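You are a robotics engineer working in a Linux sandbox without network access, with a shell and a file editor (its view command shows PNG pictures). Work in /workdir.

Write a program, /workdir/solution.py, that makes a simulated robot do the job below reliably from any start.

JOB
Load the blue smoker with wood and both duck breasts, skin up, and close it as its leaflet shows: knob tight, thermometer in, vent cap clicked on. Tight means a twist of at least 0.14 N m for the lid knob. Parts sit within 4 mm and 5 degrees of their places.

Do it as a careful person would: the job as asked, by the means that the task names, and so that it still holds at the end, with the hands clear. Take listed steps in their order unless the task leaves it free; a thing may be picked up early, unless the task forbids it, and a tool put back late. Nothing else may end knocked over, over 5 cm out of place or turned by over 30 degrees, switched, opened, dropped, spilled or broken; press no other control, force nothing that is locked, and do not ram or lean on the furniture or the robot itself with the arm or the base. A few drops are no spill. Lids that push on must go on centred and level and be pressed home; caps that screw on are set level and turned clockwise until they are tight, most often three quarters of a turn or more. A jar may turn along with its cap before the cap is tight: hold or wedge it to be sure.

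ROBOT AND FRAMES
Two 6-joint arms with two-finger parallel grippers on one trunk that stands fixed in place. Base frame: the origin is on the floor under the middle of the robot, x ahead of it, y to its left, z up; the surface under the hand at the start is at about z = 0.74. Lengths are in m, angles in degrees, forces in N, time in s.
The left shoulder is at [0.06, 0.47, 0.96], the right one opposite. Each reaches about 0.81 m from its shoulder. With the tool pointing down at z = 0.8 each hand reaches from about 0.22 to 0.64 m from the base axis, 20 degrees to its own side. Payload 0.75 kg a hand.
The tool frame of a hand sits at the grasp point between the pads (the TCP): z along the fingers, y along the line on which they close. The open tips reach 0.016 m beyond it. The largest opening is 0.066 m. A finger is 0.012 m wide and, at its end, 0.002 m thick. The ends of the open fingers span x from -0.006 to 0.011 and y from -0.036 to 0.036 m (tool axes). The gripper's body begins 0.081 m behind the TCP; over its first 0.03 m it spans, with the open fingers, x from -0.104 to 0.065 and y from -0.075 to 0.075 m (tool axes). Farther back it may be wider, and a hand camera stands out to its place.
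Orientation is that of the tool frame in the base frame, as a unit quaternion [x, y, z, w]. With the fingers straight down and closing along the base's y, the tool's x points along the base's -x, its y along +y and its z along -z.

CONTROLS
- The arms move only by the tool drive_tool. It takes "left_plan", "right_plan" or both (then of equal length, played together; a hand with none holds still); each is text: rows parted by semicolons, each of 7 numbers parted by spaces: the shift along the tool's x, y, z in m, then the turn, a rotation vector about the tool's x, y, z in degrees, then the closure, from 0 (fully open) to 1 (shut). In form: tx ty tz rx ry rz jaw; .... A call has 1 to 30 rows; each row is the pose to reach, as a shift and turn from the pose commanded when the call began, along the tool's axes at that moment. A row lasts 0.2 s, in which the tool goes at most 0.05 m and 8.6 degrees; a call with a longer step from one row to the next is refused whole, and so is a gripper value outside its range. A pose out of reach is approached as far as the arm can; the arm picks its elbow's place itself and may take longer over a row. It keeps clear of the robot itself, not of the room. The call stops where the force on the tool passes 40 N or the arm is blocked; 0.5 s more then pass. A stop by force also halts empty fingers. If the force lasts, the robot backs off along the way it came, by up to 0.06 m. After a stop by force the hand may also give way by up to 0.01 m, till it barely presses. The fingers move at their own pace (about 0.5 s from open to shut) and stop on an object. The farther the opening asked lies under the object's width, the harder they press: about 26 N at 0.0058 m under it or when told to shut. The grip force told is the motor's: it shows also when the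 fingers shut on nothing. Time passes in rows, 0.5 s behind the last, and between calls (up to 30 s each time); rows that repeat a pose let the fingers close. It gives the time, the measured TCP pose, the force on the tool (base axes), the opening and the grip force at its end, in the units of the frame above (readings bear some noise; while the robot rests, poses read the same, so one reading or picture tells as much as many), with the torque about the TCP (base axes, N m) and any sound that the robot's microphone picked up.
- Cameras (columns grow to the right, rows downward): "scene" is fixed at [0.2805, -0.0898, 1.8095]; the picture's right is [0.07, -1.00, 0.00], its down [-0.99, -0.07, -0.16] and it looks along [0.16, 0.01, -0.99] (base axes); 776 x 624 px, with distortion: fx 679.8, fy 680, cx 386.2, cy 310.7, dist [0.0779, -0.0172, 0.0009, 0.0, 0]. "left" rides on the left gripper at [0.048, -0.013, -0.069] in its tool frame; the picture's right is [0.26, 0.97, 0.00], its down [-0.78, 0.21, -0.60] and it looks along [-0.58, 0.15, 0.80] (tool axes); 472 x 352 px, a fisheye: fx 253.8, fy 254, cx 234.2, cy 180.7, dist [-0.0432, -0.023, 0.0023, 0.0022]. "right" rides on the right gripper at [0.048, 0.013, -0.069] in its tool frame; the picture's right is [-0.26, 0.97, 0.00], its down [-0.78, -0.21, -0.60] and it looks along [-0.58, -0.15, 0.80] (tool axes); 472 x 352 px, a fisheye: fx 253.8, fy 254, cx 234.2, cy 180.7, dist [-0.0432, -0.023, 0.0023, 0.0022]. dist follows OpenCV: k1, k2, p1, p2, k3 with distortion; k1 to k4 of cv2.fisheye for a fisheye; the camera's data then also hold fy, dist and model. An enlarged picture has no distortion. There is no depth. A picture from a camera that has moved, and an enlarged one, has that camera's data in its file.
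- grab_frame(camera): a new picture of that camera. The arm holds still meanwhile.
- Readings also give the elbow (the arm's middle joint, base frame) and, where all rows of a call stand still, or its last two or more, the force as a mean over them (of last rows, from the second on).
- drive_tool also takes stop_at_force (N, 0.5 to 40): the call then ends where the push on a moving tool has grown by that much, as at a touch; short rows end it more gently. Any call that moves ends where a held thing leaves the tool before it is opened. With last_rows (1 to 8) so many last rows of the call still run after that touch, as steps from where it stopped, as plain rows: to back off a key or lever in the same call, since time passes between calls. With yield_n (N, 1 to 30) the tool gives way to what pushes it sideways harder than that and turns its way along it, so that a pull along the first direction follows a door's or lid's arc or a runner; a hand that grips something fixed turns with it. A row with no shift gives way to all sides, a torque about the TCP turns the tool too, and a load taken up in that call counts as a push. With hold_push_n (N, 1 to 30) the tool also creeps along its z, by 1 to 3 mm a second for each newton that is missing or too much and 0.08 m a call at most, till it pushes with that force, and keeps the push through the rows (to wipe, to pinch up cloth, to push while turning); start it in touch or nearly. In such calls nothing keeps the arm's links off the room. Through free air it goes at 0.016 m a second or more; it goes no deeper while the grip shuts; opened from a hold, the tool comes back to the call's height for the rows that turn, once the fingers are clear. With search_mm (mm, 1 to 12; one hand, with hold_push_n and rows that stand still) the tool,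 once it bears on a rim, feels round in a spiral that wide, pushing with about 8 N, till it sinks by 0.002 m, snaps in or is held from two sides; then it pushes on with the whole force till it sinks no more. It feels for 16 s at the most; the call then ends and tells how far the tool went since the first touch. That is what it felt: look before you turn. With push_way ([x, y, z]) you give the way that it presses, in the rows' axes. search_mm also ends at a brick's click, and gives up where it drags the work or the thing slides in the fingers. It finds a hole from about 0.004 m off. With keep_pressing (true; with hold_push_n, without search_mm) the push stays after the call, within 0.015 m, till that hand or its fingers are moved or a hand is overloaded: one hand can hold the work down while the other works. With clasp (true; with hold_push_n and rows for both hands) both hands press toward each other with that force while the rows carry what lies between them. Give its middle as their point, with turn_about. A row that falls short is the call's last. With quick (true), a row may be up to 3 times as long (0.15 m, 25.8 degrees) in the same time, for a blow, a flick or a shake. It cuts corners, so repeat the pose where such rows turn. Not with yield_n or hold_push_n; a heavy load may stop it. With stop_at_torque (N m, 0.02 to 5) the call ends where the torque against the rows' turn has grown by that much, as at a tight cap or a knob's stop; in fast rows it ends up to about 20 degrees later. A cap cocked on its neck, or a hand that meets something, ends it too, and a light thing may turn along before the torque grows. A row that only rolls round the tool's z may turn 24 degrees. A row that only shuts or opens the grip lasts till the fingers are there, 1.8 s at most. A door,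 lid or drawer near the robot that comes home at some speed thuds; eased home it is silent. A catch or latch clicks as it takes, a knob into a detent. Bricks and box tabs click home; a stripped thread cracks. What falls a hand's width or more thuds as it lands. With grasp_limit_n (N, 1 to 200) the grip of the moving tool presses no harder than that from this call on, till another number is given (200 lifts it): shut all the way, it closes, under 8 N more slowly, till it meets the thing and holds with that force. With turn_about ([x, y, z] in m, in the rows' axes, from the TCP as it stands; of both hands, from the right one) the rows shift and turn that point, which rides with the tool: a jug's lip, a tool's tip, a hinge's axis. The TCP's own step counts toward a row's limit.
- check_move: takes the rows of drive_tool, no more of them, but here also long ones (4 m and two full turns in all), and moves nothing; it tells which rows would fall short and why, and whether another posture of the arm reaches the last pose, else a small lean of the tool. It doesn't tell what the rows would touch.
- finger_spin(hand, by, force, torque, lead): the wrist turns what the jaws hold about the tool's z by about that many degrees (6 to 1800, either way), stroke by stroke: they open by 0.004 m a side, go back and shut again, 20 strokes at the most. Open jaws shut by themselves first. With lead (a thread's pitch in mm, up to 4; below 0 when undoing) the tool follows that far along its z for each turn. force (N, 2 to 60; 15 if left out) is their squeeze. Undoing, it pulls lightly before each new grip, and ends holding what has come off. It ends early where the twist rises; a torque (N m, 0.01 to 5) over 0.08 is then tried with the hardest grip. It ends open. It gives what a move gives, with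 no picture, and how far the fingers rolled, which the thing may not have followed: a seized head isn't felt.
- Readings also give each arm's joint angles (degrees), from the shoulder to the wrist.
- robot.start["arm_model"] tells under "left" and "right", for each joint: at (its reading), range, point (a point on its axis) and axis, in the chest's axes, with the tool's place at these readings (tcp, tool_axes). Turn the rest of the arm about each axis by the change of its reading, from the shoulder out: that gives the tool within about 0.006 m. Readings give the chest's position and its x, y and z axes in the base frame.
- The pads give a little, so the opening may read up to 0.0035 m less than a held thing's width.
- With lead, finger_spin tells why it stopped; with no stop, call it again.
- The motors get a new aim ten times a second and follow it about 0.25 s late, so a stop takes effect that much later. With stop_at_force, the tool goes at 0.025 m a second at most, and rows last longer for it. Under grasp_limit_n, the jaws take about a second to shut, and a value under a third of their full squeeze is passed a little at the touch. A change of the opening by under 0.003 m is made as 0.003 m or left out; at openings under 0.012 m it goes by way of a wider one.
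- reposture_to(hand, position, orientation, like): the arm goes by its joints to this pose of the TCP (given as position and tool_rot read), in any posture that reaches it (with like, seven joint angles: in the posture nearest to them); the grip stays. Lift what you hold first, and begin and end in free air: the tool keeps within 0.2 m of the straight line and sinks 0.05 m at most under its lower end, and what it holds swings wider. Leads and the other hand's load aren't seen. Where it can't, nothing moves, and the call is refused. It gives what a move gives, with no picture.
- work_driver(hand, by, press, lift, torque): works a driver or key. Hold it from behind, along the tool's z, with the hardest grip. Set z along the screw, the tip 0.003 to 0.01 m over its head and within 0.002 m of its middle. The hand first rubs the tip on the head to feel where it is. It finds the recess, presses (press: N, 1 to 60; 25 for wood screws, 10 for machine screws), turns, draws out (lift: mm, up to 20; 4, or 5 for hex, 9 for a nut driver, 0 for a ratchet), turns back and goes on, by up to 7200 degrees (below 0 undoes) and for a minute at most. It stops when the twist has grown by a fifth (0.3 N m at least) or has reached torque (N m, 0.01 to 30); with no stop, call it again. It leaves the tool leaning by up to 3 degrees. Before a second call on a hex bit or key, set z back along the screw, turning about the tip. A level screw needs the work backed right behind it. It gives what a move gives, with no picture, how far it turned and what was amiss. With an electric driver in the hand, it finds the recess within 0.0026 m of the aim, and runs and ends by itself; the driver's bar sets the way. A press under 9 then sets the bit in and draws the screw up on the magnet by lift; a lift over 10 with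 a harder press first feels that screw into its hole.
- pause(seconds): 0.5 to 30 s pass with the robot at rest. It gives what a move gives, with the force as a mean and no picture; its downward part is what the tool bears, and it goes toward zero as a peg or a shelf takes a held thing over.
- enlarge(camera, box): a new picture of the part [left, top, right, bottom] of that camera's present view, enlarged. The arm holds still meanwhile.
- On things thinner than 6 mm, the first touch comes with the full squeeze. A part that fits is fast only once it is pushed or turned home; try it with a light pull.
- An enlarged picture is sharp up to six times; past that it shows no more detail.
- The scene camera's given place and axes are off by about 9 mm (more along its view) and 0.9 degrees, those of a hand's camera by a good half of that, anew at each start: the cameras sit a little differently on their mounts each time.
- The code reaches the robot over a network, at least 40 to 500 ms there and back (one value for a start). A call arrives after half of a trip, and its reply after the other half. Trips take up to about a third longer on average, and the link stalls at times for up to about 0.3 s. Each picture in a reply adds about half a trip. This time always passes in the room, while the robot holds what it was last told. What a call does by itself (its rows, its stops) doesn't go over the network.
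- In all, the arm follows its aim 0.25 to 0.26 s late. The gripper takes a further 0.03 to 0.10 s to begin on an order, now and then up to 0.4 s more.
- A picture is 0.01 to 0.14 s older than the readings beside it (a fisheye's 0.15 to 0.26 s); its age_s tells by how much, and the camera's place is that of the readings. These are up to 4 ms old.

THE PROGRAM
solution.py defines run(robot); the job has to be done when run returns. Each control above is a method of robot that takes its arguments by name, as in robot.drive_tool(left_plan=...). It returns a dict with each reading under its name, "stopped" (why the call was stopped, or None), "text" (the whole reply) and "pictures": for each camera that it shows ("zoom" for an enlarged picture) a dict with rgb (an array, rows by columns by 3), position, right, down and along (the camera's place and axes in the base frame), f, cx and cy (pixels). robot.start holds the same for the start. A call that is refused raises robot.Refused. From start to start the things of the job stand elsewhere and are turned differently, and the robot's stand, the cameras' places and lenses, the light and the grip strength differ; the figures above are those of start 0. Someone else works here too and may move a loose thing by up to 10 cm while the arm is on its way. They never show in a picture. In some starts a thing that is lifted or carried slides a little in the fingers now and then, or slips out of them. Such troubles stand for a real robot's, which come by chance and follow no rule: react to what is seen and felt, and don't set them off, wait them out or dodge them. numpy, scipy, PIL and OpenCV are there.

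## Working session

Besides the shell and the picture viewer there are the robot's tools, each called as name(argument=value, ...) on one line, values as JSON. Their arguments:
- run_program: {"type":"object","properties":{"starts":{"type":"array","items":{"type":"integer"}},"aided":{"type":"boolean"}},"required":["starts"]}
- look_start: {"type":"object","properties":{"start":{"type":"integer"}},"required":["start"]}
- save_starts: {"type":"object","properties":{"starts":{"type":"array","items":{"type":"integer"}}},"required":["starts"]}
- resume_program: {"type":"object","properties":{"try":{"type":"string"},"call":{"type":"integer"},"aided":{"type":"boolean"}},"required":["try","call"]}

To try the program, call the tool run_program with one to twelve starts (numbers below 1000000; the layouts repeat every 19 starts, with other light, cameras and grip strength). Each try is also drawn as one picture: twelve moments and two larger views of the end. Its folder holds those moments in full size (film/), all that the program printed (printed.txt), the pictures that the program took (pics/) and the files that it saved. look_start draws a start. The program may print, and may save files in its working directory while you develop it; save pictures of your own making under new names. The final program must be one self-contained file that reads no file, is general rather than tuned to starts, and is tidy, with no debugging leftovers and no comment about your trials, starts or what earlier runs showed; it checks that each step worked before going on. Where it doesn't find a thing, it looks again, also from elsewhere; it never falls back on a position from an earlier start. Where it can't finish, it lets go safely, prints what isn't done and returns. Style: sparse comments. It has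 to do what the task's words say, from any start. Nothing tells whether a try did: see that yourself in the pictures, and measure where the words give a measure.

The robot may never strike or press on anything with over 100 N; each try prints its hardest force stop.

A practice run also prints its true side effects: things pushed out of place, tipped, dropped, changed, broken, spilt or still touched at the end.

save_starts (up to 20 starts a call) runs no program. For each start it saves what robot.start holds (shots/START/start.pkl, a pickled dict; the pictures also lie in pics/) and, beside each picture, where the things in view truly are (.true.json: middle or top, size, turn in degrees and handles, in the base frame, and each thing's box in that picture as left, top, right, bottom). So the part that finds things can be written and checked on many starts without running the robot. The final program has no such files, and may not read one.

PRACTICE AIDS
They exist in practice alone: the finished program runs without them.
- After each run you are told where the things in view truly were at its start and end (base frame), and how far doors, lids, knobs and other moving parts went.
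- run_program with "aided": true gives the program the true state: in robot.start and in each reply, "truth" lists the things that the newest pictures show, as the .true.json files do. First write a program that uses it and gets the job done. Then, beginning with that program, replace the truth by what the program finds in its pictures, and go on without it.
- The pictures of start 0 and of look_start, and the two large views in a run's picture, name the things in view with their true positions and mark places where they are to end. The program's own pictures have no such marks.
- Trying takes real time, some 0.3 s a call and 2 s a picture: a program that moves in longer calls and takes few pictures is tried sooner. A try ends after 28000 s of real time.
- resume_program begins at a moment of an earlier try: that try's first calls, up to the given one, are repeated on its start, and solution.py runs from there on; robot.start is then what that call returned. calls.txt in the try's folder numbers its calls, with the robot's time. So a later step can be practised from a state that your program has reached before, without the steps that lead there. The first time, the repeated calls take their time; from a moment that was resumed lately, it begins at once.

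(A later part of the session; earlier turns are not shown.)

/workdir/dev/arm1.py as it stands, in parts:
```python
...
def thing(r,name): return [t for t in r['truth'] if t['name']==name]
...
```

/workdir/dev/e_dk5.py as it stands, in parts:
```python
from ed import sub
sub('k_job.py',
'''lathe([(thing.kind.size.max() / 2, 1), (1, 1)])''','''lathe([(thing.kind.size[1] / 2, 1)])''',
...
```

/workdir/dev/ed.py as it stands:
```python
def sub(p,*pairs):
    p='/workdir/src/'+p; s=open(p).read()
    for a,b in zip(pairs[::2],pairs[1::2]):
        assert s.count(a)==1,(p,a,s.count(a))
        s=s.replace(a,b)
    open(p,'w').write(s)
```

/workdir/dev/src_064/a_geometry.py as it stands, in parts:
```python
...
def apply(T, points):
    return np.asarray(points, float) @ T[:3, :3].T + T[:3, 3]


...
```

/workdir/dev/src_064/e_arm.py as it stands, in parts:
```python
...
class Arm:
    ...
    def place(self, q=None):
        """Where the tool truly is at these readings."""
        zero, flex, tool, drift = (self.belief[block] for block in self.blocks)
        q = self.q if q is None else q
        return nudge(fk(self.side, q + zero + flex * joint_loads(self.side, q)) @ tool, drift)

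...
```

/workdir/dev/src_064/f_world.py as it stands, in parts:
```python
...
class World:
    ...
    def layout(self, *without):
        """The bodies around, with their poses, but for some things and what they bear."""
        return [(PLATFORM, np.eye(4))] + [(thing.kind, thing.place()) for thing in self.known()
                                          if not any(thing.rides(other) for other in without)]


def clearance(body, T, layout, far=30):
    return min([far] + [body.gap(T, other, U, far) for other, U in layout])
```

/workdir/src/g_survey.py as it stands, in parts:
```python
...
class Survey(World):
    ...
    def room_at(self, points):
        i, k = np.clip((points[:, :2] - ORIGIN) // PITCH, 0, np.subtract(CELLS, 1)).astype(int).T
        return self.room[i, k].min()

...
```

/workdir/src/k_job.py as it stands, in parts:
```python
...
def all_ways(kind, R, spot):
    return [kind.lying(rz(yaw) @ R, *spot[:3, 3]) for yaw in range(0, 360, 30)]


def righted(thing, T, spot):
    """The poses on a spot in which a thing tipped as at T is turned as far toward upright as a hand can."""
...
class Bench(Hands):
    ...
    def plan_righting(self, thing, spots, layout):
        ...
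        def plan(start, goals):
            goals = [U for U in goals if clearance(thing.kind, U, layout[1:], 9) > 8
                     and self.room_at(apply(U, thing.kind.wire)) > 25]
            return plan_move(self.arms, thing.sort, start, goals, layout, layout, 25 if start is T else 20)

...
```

```bash
cd /workdir/dev; cat > e_dk6.py <<'E'
from ed import sub
sub('k_job.py',
'''            goals = [U for U in goals if clearance(thing.kind, U, layout[1:], 9) > 8
                     and self.room_at(apply(U, thing.kind.wire)) > 25]
''','''            goals = [U for U in goals if goals is grommet or (clearance(thing.kind, U, layout[1:], 9) > 8
                                                              and self.room_at(apply(U, thing.kind.wire)) > 25)]
''')
E
python3 e_dk6.py; timeout 200 python3 mcf.py 2 5 thermometer | sed "s/'//g; s/, )/)/g" | cut -c1-200; sed -n '/def plan_righting/,/return None/p' ../src/k_job.py; cat ../src/e_arm.py
```

```text
OK  063_start219 thermometer [320. 152. 792.] 180 [(None, 90), (None, 90), (lid, 0)] 3s
OK  059_start182 thermometer [ 349. -180.  792.] 180 [(None, 90), (None, 90), (lid, 0)] 2s
OK  059_start176 thermometer [297. 147. 742.] 68 [(lid, 0)] 0s
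OK  059_start178 thermometer [ 355. -151.  792.] 180 [(None, 90), (lid, 0)] 3s
BAD 059_start177 thermometer [213. 244. 742.] 68 [(, , TROUBLE)] 3s
0.8 5
    def plan_righting(self, thing, spots, layout):
        """A plan that turns a tipped thing toward upright, or else lays it so that this can be done next."""
        def plan(start, goals):
            goals = [U for U in goals if goals is grommet or (clearance(thing.kind, U, layout[1:], 9) > 8
                                                              and self.room_at(apply(U, thing.kind.wire)) > 25)]
            return plan_move(self.arms, thing.sort, start, goals, layout, layout, 25 if start is T else 20)

        T = thing.place()
        direct = thing.sort == "thermometer" and tilt_of(T) < 150  # it can only stand in the lid
        grommet = all_ways(thing.kind, np.eye(3), self.bench @ flat(0, GROMMET, 0, 69))
        plans = (plan(T, righted(thing, T, spot)) for spot in spots if not direct)
        plans = list(itertools.islice(filter(None, plans), 12))
        if plans:
            return min(plans, key=lambda option: option[0])
        for spot in spots:
            poses = all_ways(thing.kind, T[:3, :3], spot)
            if plan(T, poses):
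                best = plan(T, [U for U in poses if plan(U, grommet if direct else righted(thing, U, spot))])
                if best:
                    return best
        return None


# ---------------------------------------------------------------- arm control

# Reading minus command of each joint once it has moved up, or down, its range.
LAG = np.array([[-0.14, 0.12], [0.41, 3.35], [-0.1, 0.8], [-0.15, 0.15], [-0.22, 0.34], [-0.33, 0.28]])
GIVE = np.array([0.23, 0.24, 0.24, 0.5, 0.5, 0.5])  # degrees per N m
LEARNING = np.array([0.35, 0.7, 0.5, 0.3, 0.3, 0.3])
LIMITS = np.array([[-165, -95, 24, -165, 8, -172], [165, 69, 172, 165, 123, 172]])
DRIFT = [1, 1, 1, 0.25, 0.25, 0.25]
OPEN = 66


class Stopped(Trouble):
    """A move ended early."""


class Arm:
    """One arm, with its friction and with the errors of its readings as parts of the belief."""

    def __init__(self, robot, belief, name):
        self.robot, self.belief, self.name = robot, belief, name
        self.side = side = 1 if name == "left" else -1
        self.signs = np.array([-side, 1, 1, -side, 1, -side])
        self.blocks = [(name, part) for part in ("zero", "flex", "tool", "drift")]
        self.mount = name, "mount"
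        self.q, self.held, self.hold, self.jaw = None, None, None, 0.0
        self.parked = self.synced = self.calibrated = self.clicked = False
        self.way, self.extra, self.load = np.zeros(6, int), np.zeros((6, 2)), np.zeros(3)
        self.forget()
        self.read(robot.start)
        self.aim = self.q - self.lag(self.q)

    def forget(self):
        """Drops all that is known of the errors of the readings and of where the camera sits."""
        belief, side, self.calibrated = self.belief, self.side, False
        belief.put(self.blocks[0], np.zeros(6), [1.2, 1.5, 1.5, 3, 2.5, 2.5])
        belief.put(self.blocks[1], np.zeros(6), [0.8] * 6)
        belief.put(self.blocks[2], np.eye(4), [2, 2, 3, 0.4, 0.4, 0.4])
        belief.put(self.blocks[3], np.zeros(6), DRIFT)
        axes = np.c_[[0.256 * side, 0.9667, 0], [-0.7756, 0.2054 * side, -0.5969], [-0.577, 0.1528 * side, 0.8023]]
        belief.put(self.mount, pose([47.8, -12.6 * side, -70], turn(turn_of(axes))), [4, 4, 4, 0.35, 0.35, 0.35])

    def read(self, reply):
        name = self.name
        T = pose(np.array(reply[name + "_position"]) * 1000, Rotation.from_quat(reply[name + "_tool_rot"]).as_matrix())
        q = np.delete(reply[name + "_joint angles"], 2) * self.signs
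        J = jacobian(self.side, q)
        q = q + np.linalg.solve(J.T @ J + 1.3 * np.eye(6), J.T @ between(fk(self.side, q), T))
        if self.q is not None:
            self.belief.fade(self.blocks[3], np.exp(-norm((q - self.q) * [1, 1, 1, 0.6, 0.6, 0.4]) / 40), DRIFT)
        self.q, self.reply, self.width = q, reply, reply[name + "_gripper_width"] * 1000
        self.clicked |= bool(re.search("heard:.*(snap|click)", reply.get("text", "")))

    def twist(self):
        """The torque that resists a clockwise turn, in N m."""
        return -self.place()[:3, 2] @ self.reply[self.name + "_torque"]

    def place(self, q=None):
        """Where the tool truly is at these readings."""
        zero, flex, tool, drift = (self.belief[block] for block in self.blocks)
        q = self.q if q is None else q
        return nudge(fk(self.side, q + zero + flex * joint_loads(self.side, q)) @ tool, drift)

    def camera(self):
        return self.place() @ self.belief[self.mount]

    def joints_for(self, T):
        zero, flex, tool, drift = (self.belief[block] for block in self.blocks)
        q = ik(self.side, nudge(T, -drift) @ inv(tool))
        if q is not None:
            q = q - zero - flex * joint_loads(self.side, q - zero)
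            if ((q > LIMITS[0]) & (q < LIMITS[1])).all():
                return q
        return None

    def over(self, T, z):
        """The pose T at another height, drawn toward the shoulder as far as the reach demands."""
        back = unit(np.r_[[60, 470 * self.side] - T[:2, 3], np.zeros(4)])
        for pull in range(0, 150, 10):
            U = nudge(at_height(T, z), pull * back)
            q = self.joints_for(U)
            if q is not None and q[2] > 36:
                return U
        return at_height(T, z)

    def lag(self, q, way=None):
        way, scale = self.way if way is None else way, np.ones(6)
        scale[1:3] = np.maximum(0.2, joint_loads(self.side, q)[1:3])
        torque = np.degrees(self.load @ jacobian(self.side, q)[:3]) / 1000
        return LAG[range(6), way] * scale + self.extra[range(6), way] + GIVE * torque

    def path(self, A, B, step=25):
        """Readings along a straight, eased move, turning whichever way the wrist allows."""
        yaw = yaw_of(B[:3, :3] @ A[:3, :3].T)
        rest, shift = turn_of(rz(-yaw) @ B[:3, :3] @ A[:3, :3].T), B[:3, 3] - A[:3, 3]
        for angle in (yaw, yaw - np.copysign(360, yaw)):
            count = int(1.5 * max(norm(shift), 3.5 * abs(angle), 3.5 * norm(rest)) / step) + 2
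            t = np.linspace(0, 1, count + 1)
            path = [self.joints_for(pose(A[:3, 3] + s * shift, rz(s * angle) @ turn(s * rest) @ A[:3, :3]))
                    for s in t * t * (3 - 2 * t)]
            if all(q is not None for q in path) and abs(np.diff(path, axis=0)).max() < 25:
                return path[1:]
        return None

    def play(self, aims, **options):
        """Sends commanded joint angles as rows."""
        for first in range(0, len(aims), 30):
            origin, part = inv(fk(self.side, self.aim)), aims[first:first + 30]
            steps = [origin @ fk(self.side, q) for q in part]
            rows = "; ".join(" ".join(f"{v:.6f}" for v in (*D[:3, 3] / 1000, *turn_of(D), self.jaw)) for D in steps)
            self.read(self.robot.drive_tool(**{self.name + "_plan": rows}, **options))
            self.aim, self.parked = part[-1], False
            trace("play", self.name, len(part), "dev", self.q - self.aim, "F", np.array(self.reply[self.name + "_contact_force"]), "w", round(self.width, 1), options, brief(self.reply))  # DEV
            if self.reply["stopped"] or "out of reach" in self.reply["text"]:
                self.lose_aim()
                raise Stopped(f"the {self.name} arm stopped: {self.reply['stopped'] or 'out of reach'}")

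    def lose_aim(self):
        self.aim, self.synced = self.q - [0, 1.8, 0.3, 0, 0, 0], False

    def relax(self):
        """Takes the strain off the arm, so that it stays put when it lets go."""
        self.load, self.extra = np.zeros(3), np.zeros((6, 2))
        self.play(list(np.linspace(self.aim, self.q - (self.lag(self.q, 0) + self.lag(self.q, 1)) / 2, 4)[1:]))

    def follow(self, path, learn=True, **options):
        """Moves the readings along a path, commanding each joint ahead by its friction."""
        last, aims, asked = self.q, [self.aim], np.zeros(6, bool)
        for k, q in enumerate(path):
            way = self.way
            moves = abs((path[min(2, len(path) - 1)] if k < 2 else q) - last) > 0.04
            self.way = np.where(moves, (path[min(2, len(path) - 1)] if k < 2 else q) < last, way)
            stages = [self.q, q] if k == 0 and (way != self.way).any() else [q]
            last, asked = np.where(moves & (k > 1), q, last), asked | moves
            for stage in stages:
                aim = np.where(asked, stage - self.lag(stage), aims[-1])
                step = between(fk(self.side, aims[-1]), fk(self.side, aim))
                aims += list(np.linspace(aims[-1], aim, int(max(norm(step[:3]) / 45, norm(step[3:]) / 8)) + 2)[1:])
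        before = self.q  # DEV
        self.play(aims[1:] + aims[-1:], **options)
        pickle.dump((self.side, before, np.array(path), np.array(aims), self.q, self.way.copy(), asked, learn, self.held and self.held.sort), open("moves.pkl", "ab"))  # DEV
        if learn and self.synced:
            self.extra[range(6), self.way] += np.clip(self.q - path[-1], -1.5, 1.5) * asked * LEARNING
        elif learn:
            self.aim = self.aim + (self.q - path[-1]) * asked
        trace("  miss", between(self.place(path[-1]), self.place()), "q", self.q - path[-1], "way", self.way)  # DEV

    def go(self, T, step=25, **options):
        path = self.path(self.place(), T, step)
        if path is None:
            raise Trouble(f"the {self.name} arm cannot reach {T[:3, 3].round()}")
        self.follow(path, **options)

    def joints_to_shift(self, point, miss, spared=()):
        """The change of the joints that shifts a point of the tool, sparing the shoulder and elbow, which stick."""
        weight, cost = np.array([1, 1, 0.5, 0.8, 0.8, 0.8]), np.array([0.5, 0.5, 1.0, 0.2, 0.2, 0.2])
        J, cost[list(spared)] = jacobian(self.side, self.q), 1e3
        J[:3] += np.radians(np.cross(J[3:].T, self.place()[:3, :3] @ point).T)
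        J = J * weight[:, None]
        for _ in range(3):
            change = np.linalg.solve(J.T @ J + np.diag(cost ** 2), J.T @ (miss * weight))
            cost[abs(change) < [0.04, 0.12, 0.45, 0, 0, 0]] = 1e3
        return change

    def creep(self, T, point=TIP, stir=0.0, **options):
        """A short move of a point of the tool, which may circle on its way; returns how far it stays off."""
        miss = between(self.place() @ pose(point), T @ pose(point))
        count = 28 if stir else int(norm(miss[:3]) / 3) + 1
        t = np.linspace(0, 1, count + 1)[1:, None]
        path = self.q + t * self.joints_to_shift(point, miss)
        if stir:
            circle = [self.joints_to_shift(point, stir * axis, (1, 2)) for axis in np.eye(6)[:2]]
            path += np.minimum(1, 8 * np.minimum(t, 1 - t)) * np.c_[np.cos(20 * t), np.sin(20 * t)] @ circle
        self.follow(list(path), **options)
        return between(self.place() @ pose(point), T @ pose(point))

    def press(self, force, **options):
        """Pushes straight down for a while."""
        rows = "; ".join([f"0 0 0 0 0 0 {self.jaw}"] * 12)
        self.read(self.robot.drive_tool(**{self.name + "_plan": rows}, hold_push_n=force,
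                                        push_way=list(-self.place()[2, :3]), **options))
        trace("press", self.name, force, options, "at", self.place()[:3, 3], "F", np.array(self.reply[self.name + "_contact_force"]), brief(self.reply))  # DEV
        self.lose_aim()

    def roll(self, angle, step, **options):
        """Turns the last joint alone; tells whether it went all the way."""
        count = int(abs(angle) / step) + 1
        try:
            self.play([self.aim + np.eye(6)[5] * angle * (k + 1) / count for k in range(count)], **options)
        except Stopped:
            return False
        return True

    def settle(self, T, tolerance=0.5, point=TIP):
        miss = between(self.place() @ pose(point), T @ pose(point))
        blocked = 0
        for _ in range(3):
            if norm(miss[:2]) < tolerance and abs(miss[2]) < 1 + tolerance and norm(miss[3:]) < 1.3:
                break
            miss = self.creep(T, point)
            blocked += miss[2] < -4
            pressing = self.reply[self.name + "_contact_force"][2] > 19
            if blocked == 3 or (blocked and pressing):
                raise Stopped(f"the {self.name} hand bears on something")
            if pressing:
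                break

    def jump(self, T):
        """Goes through free air by the joints, which also sets the command anew."""
        q = self.joints_for(T)
        if q is None:
            raise Trouble(f"the {self.name} arm cannot reach {T[:3, 3].round()}")
        self.way, self.extra = (q < self.q) * 1, np.zeros((6, 2))
        aim = q - self.lag(q)
        goal = fk(self.side, aim)
        self.read(self.robot.reposture_to(hand=self.name, position=list(goal[:3, 3] / 1000),
                                          orientation=list(Rotation.from_matrix(goal[:3, :3]).as_quat()),
                                          like=list(np.insert(aim * self.signs, 2, 0))))
        self.aim, self.parked, self.synced = aim, False, True
        trace("jump", self.name, T[:3, 3], "q", q, "miss", self.q - q, brief(self.reply))  # DEV
        if self.reply["stopped"]:
            self.lose_aim()
            raise Stopped(f"the {self.name} arm stopped: {self.reply['stopped']}")

    def open(self, width=OPEN):
        self.jaw = 1 - min(width, OPEN) / OPEN
        self.play([self.aim] * 3, grasp_limit_n=200)

    def shut(self, force):
        self.jaw = 1.0
        self.play([self.aim] * 5, grasp_limit_n=force)
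```

```bash
cd /workdir/dev; cat > e_dk7.py <<'E'
from ed import sub
sub('k_job.py',
'''            goals = [U for U in goals if goals is grommet or (clearance(thing.kind, U, layout[1:], 9) > 8
                                                              and self.room_at(apply(U, thing.kind.wire)) > 25)]
''','',
'''        T = thing.place()
        direct = thing''','''        def free(poses):
            return [U for U in poses
                    if clearance(thing.kind, U, layout[1:]) > 8 and self.room_at(apply(U, thing.kind.wire)) > 25]

        T = thing.place()
        direct = thing''',
'plans = (plan(T, righted(thing, T, spot)) for','plans = (plan(T, free(righted(thing, T, spot))) for',
'poses = all_ways(thing.kind, T[:3, :3], spot)','poses = free(all_ways(thing.kind, T[:3, :3], spot))',
'grommet if direct else righted(thing, U, spot))])','grommet if direct else free(righted(thing, U, spot)))])')
E
python3 e_dk7.py; timeout 200 python3 mcf.py 2 3 thermometer | cut -c1-150; timeout 100 python3 mcf.py 1 6 duck | cut -c1-150; awk 'length>120 && !/# DEV$/' ../src/*.py; ./build.sh main_a.py
```

```text
OK  063_start219 thermometer [320. 152. 792.] 180 [('None', '90', ''), ('None', '90', ''), ('lid', '0', '')] 3s
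OK  059_start182 thermometer [ 349. -180.  792.] 180 [('None', '90', ''), ('None', '90', ''), ('lid', '0', '')] 2s
OK  059_start176 thermometer [297. 147. 742.] 68 [('lid', '0', '')] 0s
1.0 3
OK  063_start211 duck [327. 103. 765.] 180 [('None', '0', ''), ('pan', '0', '')] 4s
BAD 059_start176 duck [315. 119. 765.] 180 [('', '', 'TROUBLE')] 9s
BAD 059_start183 duck [387. 111. 765.] 180 [('', '', 'TROUBLE')] 13s
OK  063_start216 duck [309. 161. 765.] 180 [('None', '180', ''), ('None', '0', ''), ('pan', '0', '')] 8s
0.5 4
    return [(x, y, z) for x, y in itertools.product(*steps) if kind is not KINDS["duck"] or np.hypot(x / a, y / b) < 1.1]
2544 solution.py
```

run_program(starts=[247,248,249,250,251,252,253,254,255,256,257,258], aided=true)

```text
start 247: the program ran to its end; ended at 1255 s after 758 calls; force stops 0; side effects: none; picture: runs/066_start247/film.png
truly, at the start (base frame, m): smoker pan middle [0.594, -0.033, 0.771], turned -82.0 degrees; cherry wood block middle [0.305, -0.028, 0.748], turned -79.0 degrees; cherry wood block middle [0.445, -0.31, 0.748], turned 103.0 degrees; cherry wood block middle [0.44, -0.25, 0.748], turned 71.0 degrees; drip guard middle [0.597, -0.188, 0.758], turned -90.0 degrees; wire smoker grid middle [0.6, -0.352, 0.755], turned -81.0 degrees; cured duck breast middle [0.428, 0.173, 0.761], turned -94.0 degrees; cured duck breast middle [0.424, 0.029, 0.761], turned -90.0 degrees; smoker lid middle [0.596, 0.158, 0.766], turned -86.0 degrees; lid thermometer middle [0.384, -0.121, 0.772], turned -70.0 degrees; lid knob middle [0.378, -0.308, 0.754], turned 99.0 degrees; vent cap middle [0.397, -0.159, 0.788], turned 110.0 degrees; narrow meat board middle [0.426, 0.101, 0.744], turned -92.0 degrees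; thermometer stand middle [0.39, -0.138, 0.76], turned -70.0 degrees; smoked duck chunk middle [0.449, -0.474, 0.762], turned 99.0 degrees; smoked duck chunk middle [0.523, -0.474, 0.762], turned 90.0 degrees
truly, at the end (base frame, m): smoker pan middle [0.299, -0.124, 0.771], turned -90.0 degrees; smoker lid middle [0.3, -0.123, 0.821], turned -90.0 degrees; lid thermometer middle [0.383, -0.123, 0.835], turned -90.0 degrees; lid knob middle [0.3, -0.123, 0.849], turned 58.0 degrees; vent cap middle [0.23, -0.123, 0.844], turned 85.0 degrees
Setback: the pan is not where it was.
Setback: the right arm stopped: stopped in row 21 (right hand): the held thing left the tool; the commanded pose is now the measured one.
The smoker is loaded and closed.

start 248: the program ran to its end; ended at 1261 s after 885 calls; force stops 0; side effects: none; picture: runs/066_start248/film.png
truly, at the start (base frame, m): smoker pan middle [0.591, 0.065, 0.771], turned -91.0 degrees; cherry wood block middle [0.47, -0.051, 0.748], turned 79.0 degrees; cherry wood block middle [0.352, -0.181, 0.748], turned 134.0 degrees; cherry wood block middle [0.369, -0.258, 0.748], turned -73.0 degrees; drip guard middle [0.602, -0.086, 0.758], turned -89.0 degrees; wire smoker grid middle [0.544, -0.238, 0.755], turned -87.0 degrees; cured duck breast middle [0.424, 0.248, 0.761], turned -104.0 degrees; cured duck breast middle [0.395, 0.107, 0.761], turned -100.0 degrees; smoker lid middle [0.589, 0.232, 0.766], turned -89.0 degrees; lid thermometer middle [0.398, -0.06, 0.772], turned -85.0 degrees; lid knob middle [0.295, -0.261, 0.754], turned 142.0 degrees; vent cap middle [0.402, -0.1, 0.788], turned 95.0 degrees; thermometer stand middle [0.4, -0.078, 0.76], turned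 -85.0 degrees; smoked duck chunk middle [0.449, -0.374, 0.762], turned 99.0 degrees; narrow meat board middle [0.409, 0.178, 0.744], turned -102.0 degrees; smoked duck chunk middle [0.523, -0.374, 0.762], turned 90.0 degrees
truly, at the end (base frame, m): smoker pan middle [0.299, -0.05, 0.771], turned -90.0 degrees; smoker lid middle [0.3, -0.05, 0.821], turned -90.0 degrees; lid thermometer middle [0.383, -0.049, 0.835], turned -91.0 degrees; lid knob middle [0.3, -0.05, 0.849], turned 97.0 degrees; vent cap middle [0.23, -0.05, 0.844], turned 137.0 degrees
The smoker is loaded and closed.

start 249: the program ran to its end; ended at 1182 s after 788 calls; force stops 0; side effects: none; picture: runs/066_start249/film.png
truly, at the start (base frame, m): smoker pan middle [0.603, 0.077, 0.771], turned -92.0 degrees; cherry wood block middle [0.347, -0.001, 0.748], turned 99.0 degrees; cherry wood block middle [0.378, -0.324, 0.748], turned -120.0 degrees; cherry wood block middle [0.277, -0.161, 0.748], turned 34.0 degrees; drip guard middle [0.57, -0.08, 0.758], turned -86.0 degrees; wire smoker grid middle [0.528, -0.241, 0.755], turned -82.0 degrees; cured duck breast middle [0.432, 0.269, 0.761], turned -92.0 degrees; cured duck breast middle [0.431, 0.125, 0.761], turned -88.0 degrees; smoker lid middle [0.6, 0.255, 0.766], turned 90.0 degrees; lid thermometer middle [0.406, -0.068, 0.772], turned -60.0 degrees; lid knob middle [0.298, -0.283, 0.754], turned 64.0 degrees; vent cap middle [0.427, -0.103, 0.788], turned 120.0 degrees; thermometer stand middle [0.416, -0.084, 0.76], turned -60.0 degrees; narrow meat board middle [0.432, 0.197, 0.744], turned -90.0 degrees; smoked duck chunk middle [0.449, -0.374, 0.762], turned 99.0 degrees; smoked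 duck chunk middle [0.523, -0.374, 0.762], turned 90.0 degrees
truly, at the end (base frame, m): smoker pan middle [0.296, -0.036, 0.771], turned -89.0 degrees; smoker lid middle [0.296, -0.036, 0.821], turned -89.0 degrees; lid thermometer middle [0.38, -0.035, 0.835], turned -90.0 degrees; lid knob middle [0.296, -0.036, 0.849], turned 24.0 degrees; vent cap middle [0.226, -0.036, 0.844], turned 130.0 degrees
Setback: the guard is not where it was.
The smoker is loaded and closed.

start 250: the program ran to its end; ended at 1629 s after 931 calls; force stops 0; side effects: none; picture: runs/066_start250/film.png
truly, at the start (base frame, m): smoker pan middle [0.587, 0.065, 0.771], turned -88.0 degrees; cherry wood block middle [0.383, -0.21, 0.748], turned -95.0 degrees; cherry wood block middle [0.33, -0.077, 0.748], turned -69.0 degrees; cherry wood block middle [0.439, -0.209, 0.748], turned 155.0 degrees; drip guard middle [0.583, -0.099, 0.758], turned -91.0 degrees; wire smoker grid middle [0.599, -0.25, 0.755], turned -88.0 degrees; cured duck breast middle [0.394, 0.267, 0.761], turned -85.0 degrees; cured duck breast middle [0.412, 0.124, 0.761], turned -81.0 degrees; smoker lid middle [0.591, 0.261, 0.766], turned -96.0 degrees; lid thermometer middle [0.441, -0.072, 0.772], turned -107.0 degrees; lid knob middle [0.294, -0.327, 0.754], turned 175.0 degrees; vent cap middle [0.429, -0.11, 0.788], turned 73.0 degrees; thermometer stand middle [0.436, -0.089, 0.76], turned -107.0 degrees; narrow meat board middle [0.403, 0.196, 0.744], turned -83.0 degrees
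truly, at the end (base frame, m): smoker pan middle [0.298, -0.036, 0.771], turned -91.0 degrees; smoker lid middle [0.299, -0.036, 0.821], turned -91.0 degrees; lid thermometer middle [0.382, -0.038, 0.835], turned -92.0 degrees; lid knob middle [0.299, -0.036, 0.849], turned 80.0 degrees; vent cap middle [0.229, -0.035, 0.844], turned 134.0 degrees
The duck is 4.8 mm and 2.7 degrees off its place.
Setback: the left arm stopped: stopped in row 21 (left hand): the held thing left the tool; the commanded pose is now the measured one.
The smoker is loaded and closed.

start 251: the program ran to its end; ended at 1423 s after 847 calls; force stops 0; side effects: none; picture: runs/066_start251/film.png
truly, at the start (base frame, m): smoker pan middle [0.61, 0.064, 0.771], turned -88.0 degrees; cherry wood block middle [0.331, -0.005, 0.748], turned -20.0 degrees; cherry wood block middle [0.519, -0.069, 0.748], turned -132.0 degrees; cherry wood block middle [0.594, -0.058, 0.748], turned 55.0 degrees; drip guard middle [0.305, -0.191, 0.758], turned -16.0 degrees; wire smoker grid middle [0.571, -0.202, 0.755], turned -94.0 degrees; cured duck breast middle [0.425, 0.245, 0.761], turned -89.0 degrees; cured duck breast middle [0.433, 0.102, 0.761], turned -85.0 degrees; smoker lid middle [0.597, 0.242, 0.766], turned -92.0 degrees; lid thermometer middle [0.431, -0.053, 0.772], turned -85.0 degrees; lid knob middle [0.424, -0.285, 0.754], turned 83.0 degrees; vent cap middle [0.434, -0.093, 0.788], turned 95.0 degrees; thermometer stand middle [0.432, -0.071, 0.76], turned -85.0 degrees; narrow meat board middle [0.429, 0.174, 0.744], turned -87.0 degrees; smoked duck chunk middle [0.449, -0.374, 0.762], turned 99.0 degrees; smoked duck chunk middle [0.523, -0.374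, 0.762], turned 90.0 degrees
truly, at the end (base frame, m): smoker pan middle [0.297, -0.054, 0.771], turned -90.0 degrees; smoker lid middle [0.298, -0.054, 0.821], turned -90.0 degrees; lid thermometer middle [0.381, -0.053, 0.835], turned -91.0 degrees; lid knob middle [0.298, -0.054, 0.849], turned -59.0 degrees; vent cap middle [0.228, -0.054, 0.844], turned 136.0 degrees
The smoker is loaded and closed.

start 252: the program ran to its end; ended at 1324 s after 811 calls; force stops 0; side effects: none; picture: runs/066_start252/film.png
truly, at the start (base frame, m): smoker pan middle [0.599, 0.115, 0.771], turned -82.0 degrees; cherry wood block middle [0.339, 0.116, 0.748], turned 110.0 degrees; cherry wood block middle [0.427, -0.236, 0.748], turned 125.0 degrees; cherry wood block middle [0.318, 0.031, 0.748], turned -23.0 degrees; drip guard middle [0.612, -0.048, 0.758], turned -90.0 degrees; wire smoker grid middle [0.592, -0.2, 0.755], turned -91.0 degrees; cured duck breast middle [0.431, 0.302, 0.761], turned -92.0 degrees; cured duck breast middle [0.431, 0.158, 0.761], turned -88.0 degrees; smoker lid middle [0.587, 0.299, 0.766], turned -87.0 degrees; lid thermometer middle [0.421, 0.025, 0.772], turned -77.0 degrees; lid knob middle [0.325, -0.191, 0.754], turned 115.0 degrees; vent cap middle [0.43, -0.014, 0.788], turned 103.0 degrees; thermometer stand middle [0.425, 0.007, 0.76], turned -77.0 degrees; narrow meat board middle [0.431, 0.23, 0.744], turned -90.0 degrees; smoked duck chunk middle [0.449, -0.324, 0.762], turned 99.0 degrees; smoked duck chunk middle [0.523, -0.324, 0.762], turned 90.0 degrees
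truly, at the end (base frame, m): smoker pan middle [0.299, -0.003, 0.771], turned -89.0 degrees; smoker lid middle [0.299, -0.004, 0.821], turned -89.0 degrees; lid thermometer middle [0.382, -0.003, 0.835], turned -90.0 degrees; lid knob middle [0.299, -0.004, 0.849], turned 57.0 degrees; vent cap middle [0.229, -0.004, 0.844], turned 91.0 degrees
The smoker is loaded and closed.

start 253: the program ran to its end; ended at 1439 s after 924 calls; force stops 0; side effects: none; picture: runs/066_start253/film.png
truly, at the start (base frame, m): smoker pan middle [0.589, 0.183, 0.771], turned -97.0 degrees; cherry wood block middle [0.375, -0.054, 0.748], turned 80.0 degrees; cherry wood block middle [0.431, 0.106, 0.748], turned 125.0 degrees; cherry wood block middle [0.367, -0.139, 0.748], turned -65.0 degrees; drip guard middle [0.608, 0.016, 0.758], turned -98.0 degrees; wire smoker grid middle [0.606, -0.142, 0.755], turned -87.0 degrees; cured duck breast middle [0.416, 0.374, 0.761], turned -93.0 degrees; cured duck breast middle [0.414, 0.23, 0.761], turned -89.0 degrees; smoker lid middle [0.592, 0.356, 0.766], turned -87.0 degrees; lid thermometer middle [0.426, 0.038, 0.772], turned -129.0 degrees; lid knob middle [0.344, -0.227, 0.754], turned -109.0 degrees; vent cap middle [0.4, 0.007, 0.788], turned 51.0 degrees; thermometer stand middle [0.414, 0.024, 0.76], turned -129.0 degrees; smoked duck chunk middle [0.449, -0.274, 0.762], turned 99.0 degrees; narrow meat board middle [0.415, 0.302, 0.744], turned -91.0 degrees; smoked duck chunk middle [0.523, -0.274, 0.762], turned 90.0 degrees
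truly, at the end (base frame, m): smoker pan middle [0.302, 0.011, 0.771], turned -90.0 degrees; smoker lid middle [0.303, 0.011, 0.821], turned -90.0 degrees; lid thermometer middle [0.386, 0.011, 0.835], turned -90.0 degrees; lid knob middle [0.303, 0.011, 0.849], turned 147.0 degrees; vent cap middle [0.233, 0.011, 0.844], turned 89.0 degrees
Setback: the pan is not where it was.
Setback: the fingers meet something beside the grid.
The duck is 4.0 mm and 2.3 degrees off its place.
The smoker is loaded and closed.

start 254: the program ran to its end; ended at 1239 s after 780 calls; force stops 0; side effects: none; picture: runs/066_start254/film.png
truly, at the start (base frame, m): smoker pan middle [0.596, 0.068, 0.771], turned -81.0 degrees; cherry wood block middle [0.358, -0.097, 0.748], turned 112.0 degrees; cherry wood block middle [0.451, -0.285, 0.748], turned -169.0 degrees; cherry wood block middle [0.365, -0.152, 0.748], turned 63.0 degrees; drip guard middle [0.604, -0.093, 0.758], turned -94.0 degrees; wire smoker grid middle [0.599, -0.249, 0.755], turned -85.0 degrees; cured duck breast middle [0.41, 0.262, 0.761], turned -94.0 degrees; cured duck breast middle [0.406, 0.118, 0.761], turned -90.0 degrees; smoker lid middle [0.597, 0.245, 0.766], turned -90.0 degrees; lid thermometer middle [0.426, -0.021, 0.772], turned -90.0 degrees; lid knob middle [0.298, -0.074, 0.754], turned -139.0 degrees; vent cap middle [0.425, -0.061, 0.788], turned 90.0 degrees; thermometer stand middle [0.426, -0.039, 0.76], turned -90.0 degrees; narrow meat board middle [0.408, 0.19, 0.744], turned -92.0 degrees
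truly, at the end (base frame, m): smoker pan middle [0.293, -0.04, 0.771], turned -89.0 degrees; smoker lid middle [0.294, -0.039, 0.821], turned -89.0 degrees; lid thermometer middle [0.377, -0.037, 0.835], turned -90.0 degrees; lid knob middle [0.294, -0.039, 0.849], turned 116.0 degrees; vent cap middle [0.224, -0.041, 0.844], turned 137.0 degrees
The smoker is loaded and closed.

start 255: the program ran to its end; ended at 1185 s after 807 calls; force stops 0; side effects: none; picture: runs/066_start255/film.png
truly, at the start (base frame, m): smoker pan middle [0.586, -0.045, 0.771], turned -91.0 degrees; cherry wood block middle [0.399, -0.071, 0.748], turned 2.0 degrees; cherry wood block middle [0.344, -0.223, 0.748], turned 157.0 degrees; cherry wood block middle [0.325, -0.124, 0.748], turned 43.0 degrees; drip guard middle [0.593, -0.188, 0.758], turned -90.0 degrees; wire smoker grid middle [0.592, -0.342, 0.755], turned -84.0 degrees; cured duck breast middle [0.416, 0.175, 0.761], turned -93.0 degrees; cured duck breast middle [0.414, 0.031, 0.761], turned -89.0 degrees; smoker lid middle [0.596, 0.12, 0.766], turned -89.0 degrees; lid thermometer middle [0.449, -0.158, 0.772], turned -97.0 degrees; lid knob middle [0.337, -0.286, 0.754], turned -13.0 degrees; vent cap middle [0.444, -0.198, 0.788], turned 83.0 degrees; narrow meat board middle [0.415, 0.103, 0.744], turned -91.0 degrees; thermometer stand middle [0.447, -0.176, 0.76], turned -97.0 degrees; smoked duck chunk middle [0.449, -0.474, 0.762], turned 99.0 degrees; smoked duck chunk middle [0.523, -0.474, 0.762], turned 90.0 degrees
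truly, at the end (base frame, m): smoker pan middle [0.301, -0.127, 0.771], turned -90.0 degrees; smoker lid middle [0.301, -0.126, 0.821], turned -90.0 degrees; lid thermometer middle [0.384, -0.125, 0.835], turned -91.0 degrees; lid knob middle [0.301, -0.126, 0.849], turned -57.0 degrees; vent cap middle [0.231, -0.126, 0.844], turned 142.0 degrees
The smoker is loaded and closed.

start 256: the program ran to its end; ended at 1449 s after 927 calls; force stops 0; side effects: none; picture: runs/066_start256/film.png
truly, at the start (base frame, m): smoker pan middle [0.587, 0.174, 0.771], turned -95.0 degrees; cherry wood block middle [0.433, -0.103, 0.748], turned 140.0 degrees; cherry wood block middle [0.326, 0.055, 0.748], turned 137.0 degrees; cherry wood block middle [0.339, -0.156, 0.748], turned -48.0 degrees; drip guard middle [0.582, -0.001, 0.758], turned -90.0 degrees; wire smoker grid middle [0.589, -0.149, 0.755], turned -91.0 degrees; cured duck breast middle [0.401, 0.362, 0.761], turned -106.0 degrees; cured duck breast middle [0.367, 0.222, 0.761], turned -102.0 degrees; smoker lid middle [0.605, 0.365, 0.766], turned -92.0 degrees; lid thermometer middle [0.431, 0.082, 0.772], turned -86.0 degrees; lid knob middle [0.287, -0.075, 0.754], turned -60.0 degrees; vent cap middle [0.434, 0.043, 0.788], turned 94.0 degrees; thermometer stand middle [0.432, 0.064, 0.76], turned -86.0 degrees; narrow meat board middle [0.384, 0.292, 0.744], turned -104.0 degrees; smoked duck chunk middle [0.449, -0.274, 0.762], turned 99.0 degrees; smoked duck chunk middle [0.523, -0.274, 0.762], turned 90.0 degrees
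truly, at the end (base frame, m): smoker pan middle [0.299, -0.002, 0.771], turned -91.0 degrees; smoker lid middle [0.299, -0.003, 0.821], turned -91.0 degrees; lid thermometer middle [0.382, -0.004, 0.835], turned -91.0 degrees; lid knob middle [0.299, -0.003, 0.849], turned -166.0 degrees; vent cap middle [0.229, -0.002, 0.844], turned 93.0 degrees
Setback: the guard is not where it was.
The smoker is loaded and closed.

start 257: the program ran to its end; ended at 1405 s after 804 calls; force stops 0; side effects: none; picture: runs/066_start257/film.png
truly, at the start (base frame, m): smoker pan middle [0.593, 0.182, 0.771], turned -91.0 degrees; cherry wood block middle [0.465, -0.001, 0.748], turned 74.0 degrees; cherry wood block middle [0.325, 0.206, 0.748], turned -179.0 degrees; cherry wood block middle [0.452, -0.198, 0.748], turned -40.0 degrees; drip guard middle [0.599, 0.024, 0.758], turned -93.0 degrees; wire smoker grid middle [0.62, -0.139, 0.755], turned -95.0 degrees; cured duck breast middle [0.438, 0.34, 0.761], turned -93.0 degrees; cured duck breast middle [0.435, 0.196, 0.761], turned -89.0 degrees; smoker lid middle [0.603, 0.366, 0.766], turned -92.0 degrees; lid thermometer middle [0.389, 0.066, 0.772], turned -104.0 degrees; lid knob middle [0.373, -0.228, 0.754], turned -172.0 degrees; vent cap middle [0.379, 0.027, 0.788], turned 76.0 degrees; thermometer stand middle [0.384, 0.048, 0.76], turned -104.0 degrees; narrow meat board middle [0.436, 0.268, 0.744], turned -91.0 degrees; smoked duck chunk middle [0.449, -0.274, 0.762], turned 99.0 degrees; smoked duck chunk middle [0.523, -0.274, 0.762], turned 90.0 degrees
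truly, at the end (base frame, m): smoker pan middle [0.306, 0.02, 0.771], turned -91.0 degrees; smoker lid middle [0.306, 0.02, 0.821], turned -91.0 degrees; lid thermometer middle [0.389, 0.019, 0.835], turned -92.0 degrees; lid knob middle [0.306, 0.02, 0.849], turned 153.0 degrees; vent cap middle [0.236, 0.021, 0.844], turned 89.0 degrees
The duck is 2.9 mm and 0.6 degrees off its place.
Not done: put the stand back.

start 258: the program ran to its end; ended at 277 s after 140 calls; force stops 0; side effects: none; picture: runs/066_start258/film.png
truly, at the start (base frame, m): smoker pan middle [0.596, 0.059, 0.771], turned -92.0 degrees; cherry wood block middle [0.312, 0.049, 0.748], turned -174.0 degrees; cherry wood block middle [0.28, 0.0, 0.748], turned -4.0 degrees; cherry wood block middle [0.35, -0.242, 0.748], turned 172.0 degrees; drip guard middle [0.576, -0.1, 0.758], turned -99.0 degrees; wire smoker grid middle [0.549, -0.265, 0.755], turned -90.0 degrees; cured duck breast middle [0.419, 0.246, 0.761], turned -95.0 degrees; cured duck breast middle [0.411, 0.102, 0.761], turned -91.0 degrees; smoker lid middle [0.595, 0.245, 0.766], turned -77.0 degrees; lid thermometer middle [0.427, -0.014, 0.772], turned -92.0 degrees; lid knob middle [0.296, -0.327, 0.754], turned 75.0 degrees; vent cap middle [0.426, -0.054, 0.788], turned 88.0 degrees; narrow meat board middle [0.415, 0.174, 0.744], turned -93.0 degrees; thermometer stand middle [0.427, -0.032, 0.76], turned -92.0 degrees; smoked duck chunk middle [0.449, -0.374, 0.762], turned 99.0 degrees
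truly, at the end (base frame, m): smoker pan middle [0.596, 0.059, 0.771], turned -92.0 degrees; cherry wood block middle [0.312, 0.049, 0.748], turned -174.0 degrees; cherry wood block middle [0.231, -0.034, 0.748], turned -1.0 degrees; cherry wood block middle [0.35, -0.242, 0.748], turned 172.0 degrees; drip guard middle [0.576, -0.1, 0.758], turned -99.0 degrees; wire smoker grid middle [0.549, -0.265, 0.755], turned -90.0 degrees; cured duck breast middle [0.419, 0.246, 0.761], turned -95.0 degrees; cured duck breast middle [0.411, 0.102, 0.761], turned -91.0 degrees; smoker lid middle [0.595, 0.245, 0.766], turned -77.0 degrees; lid thermometer middle [0.265, -0.192, 0.772], turned -90.0 degrees; lid knob middle [0.296, -0.327, 0.754], turned 75.0 degrees; vent cap middle [0.265, -0.232, 0.788], turned 90.0 degrees; thermometer stand middle [0.265, -0.21, 0.76], turned -90.0 degrees
Setback: the block is not where it was.
Setback: the block is not where it was.
Setback: the block is not where it was.
Setback: the block stands otherwise than planned.
Setback: the block stands otherwise than planned.
Setback: the block stands otherwise than planned.
Setback: the block is not where it was.
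Not done: put in the block, put in the block, put in the block, put in the guard, put in the grid, put in the duck, put in the duck, put in the lid, put in the knob, put in the cap, put in the thermometer, tighten the knob, click the cap on, put the stand back.
```

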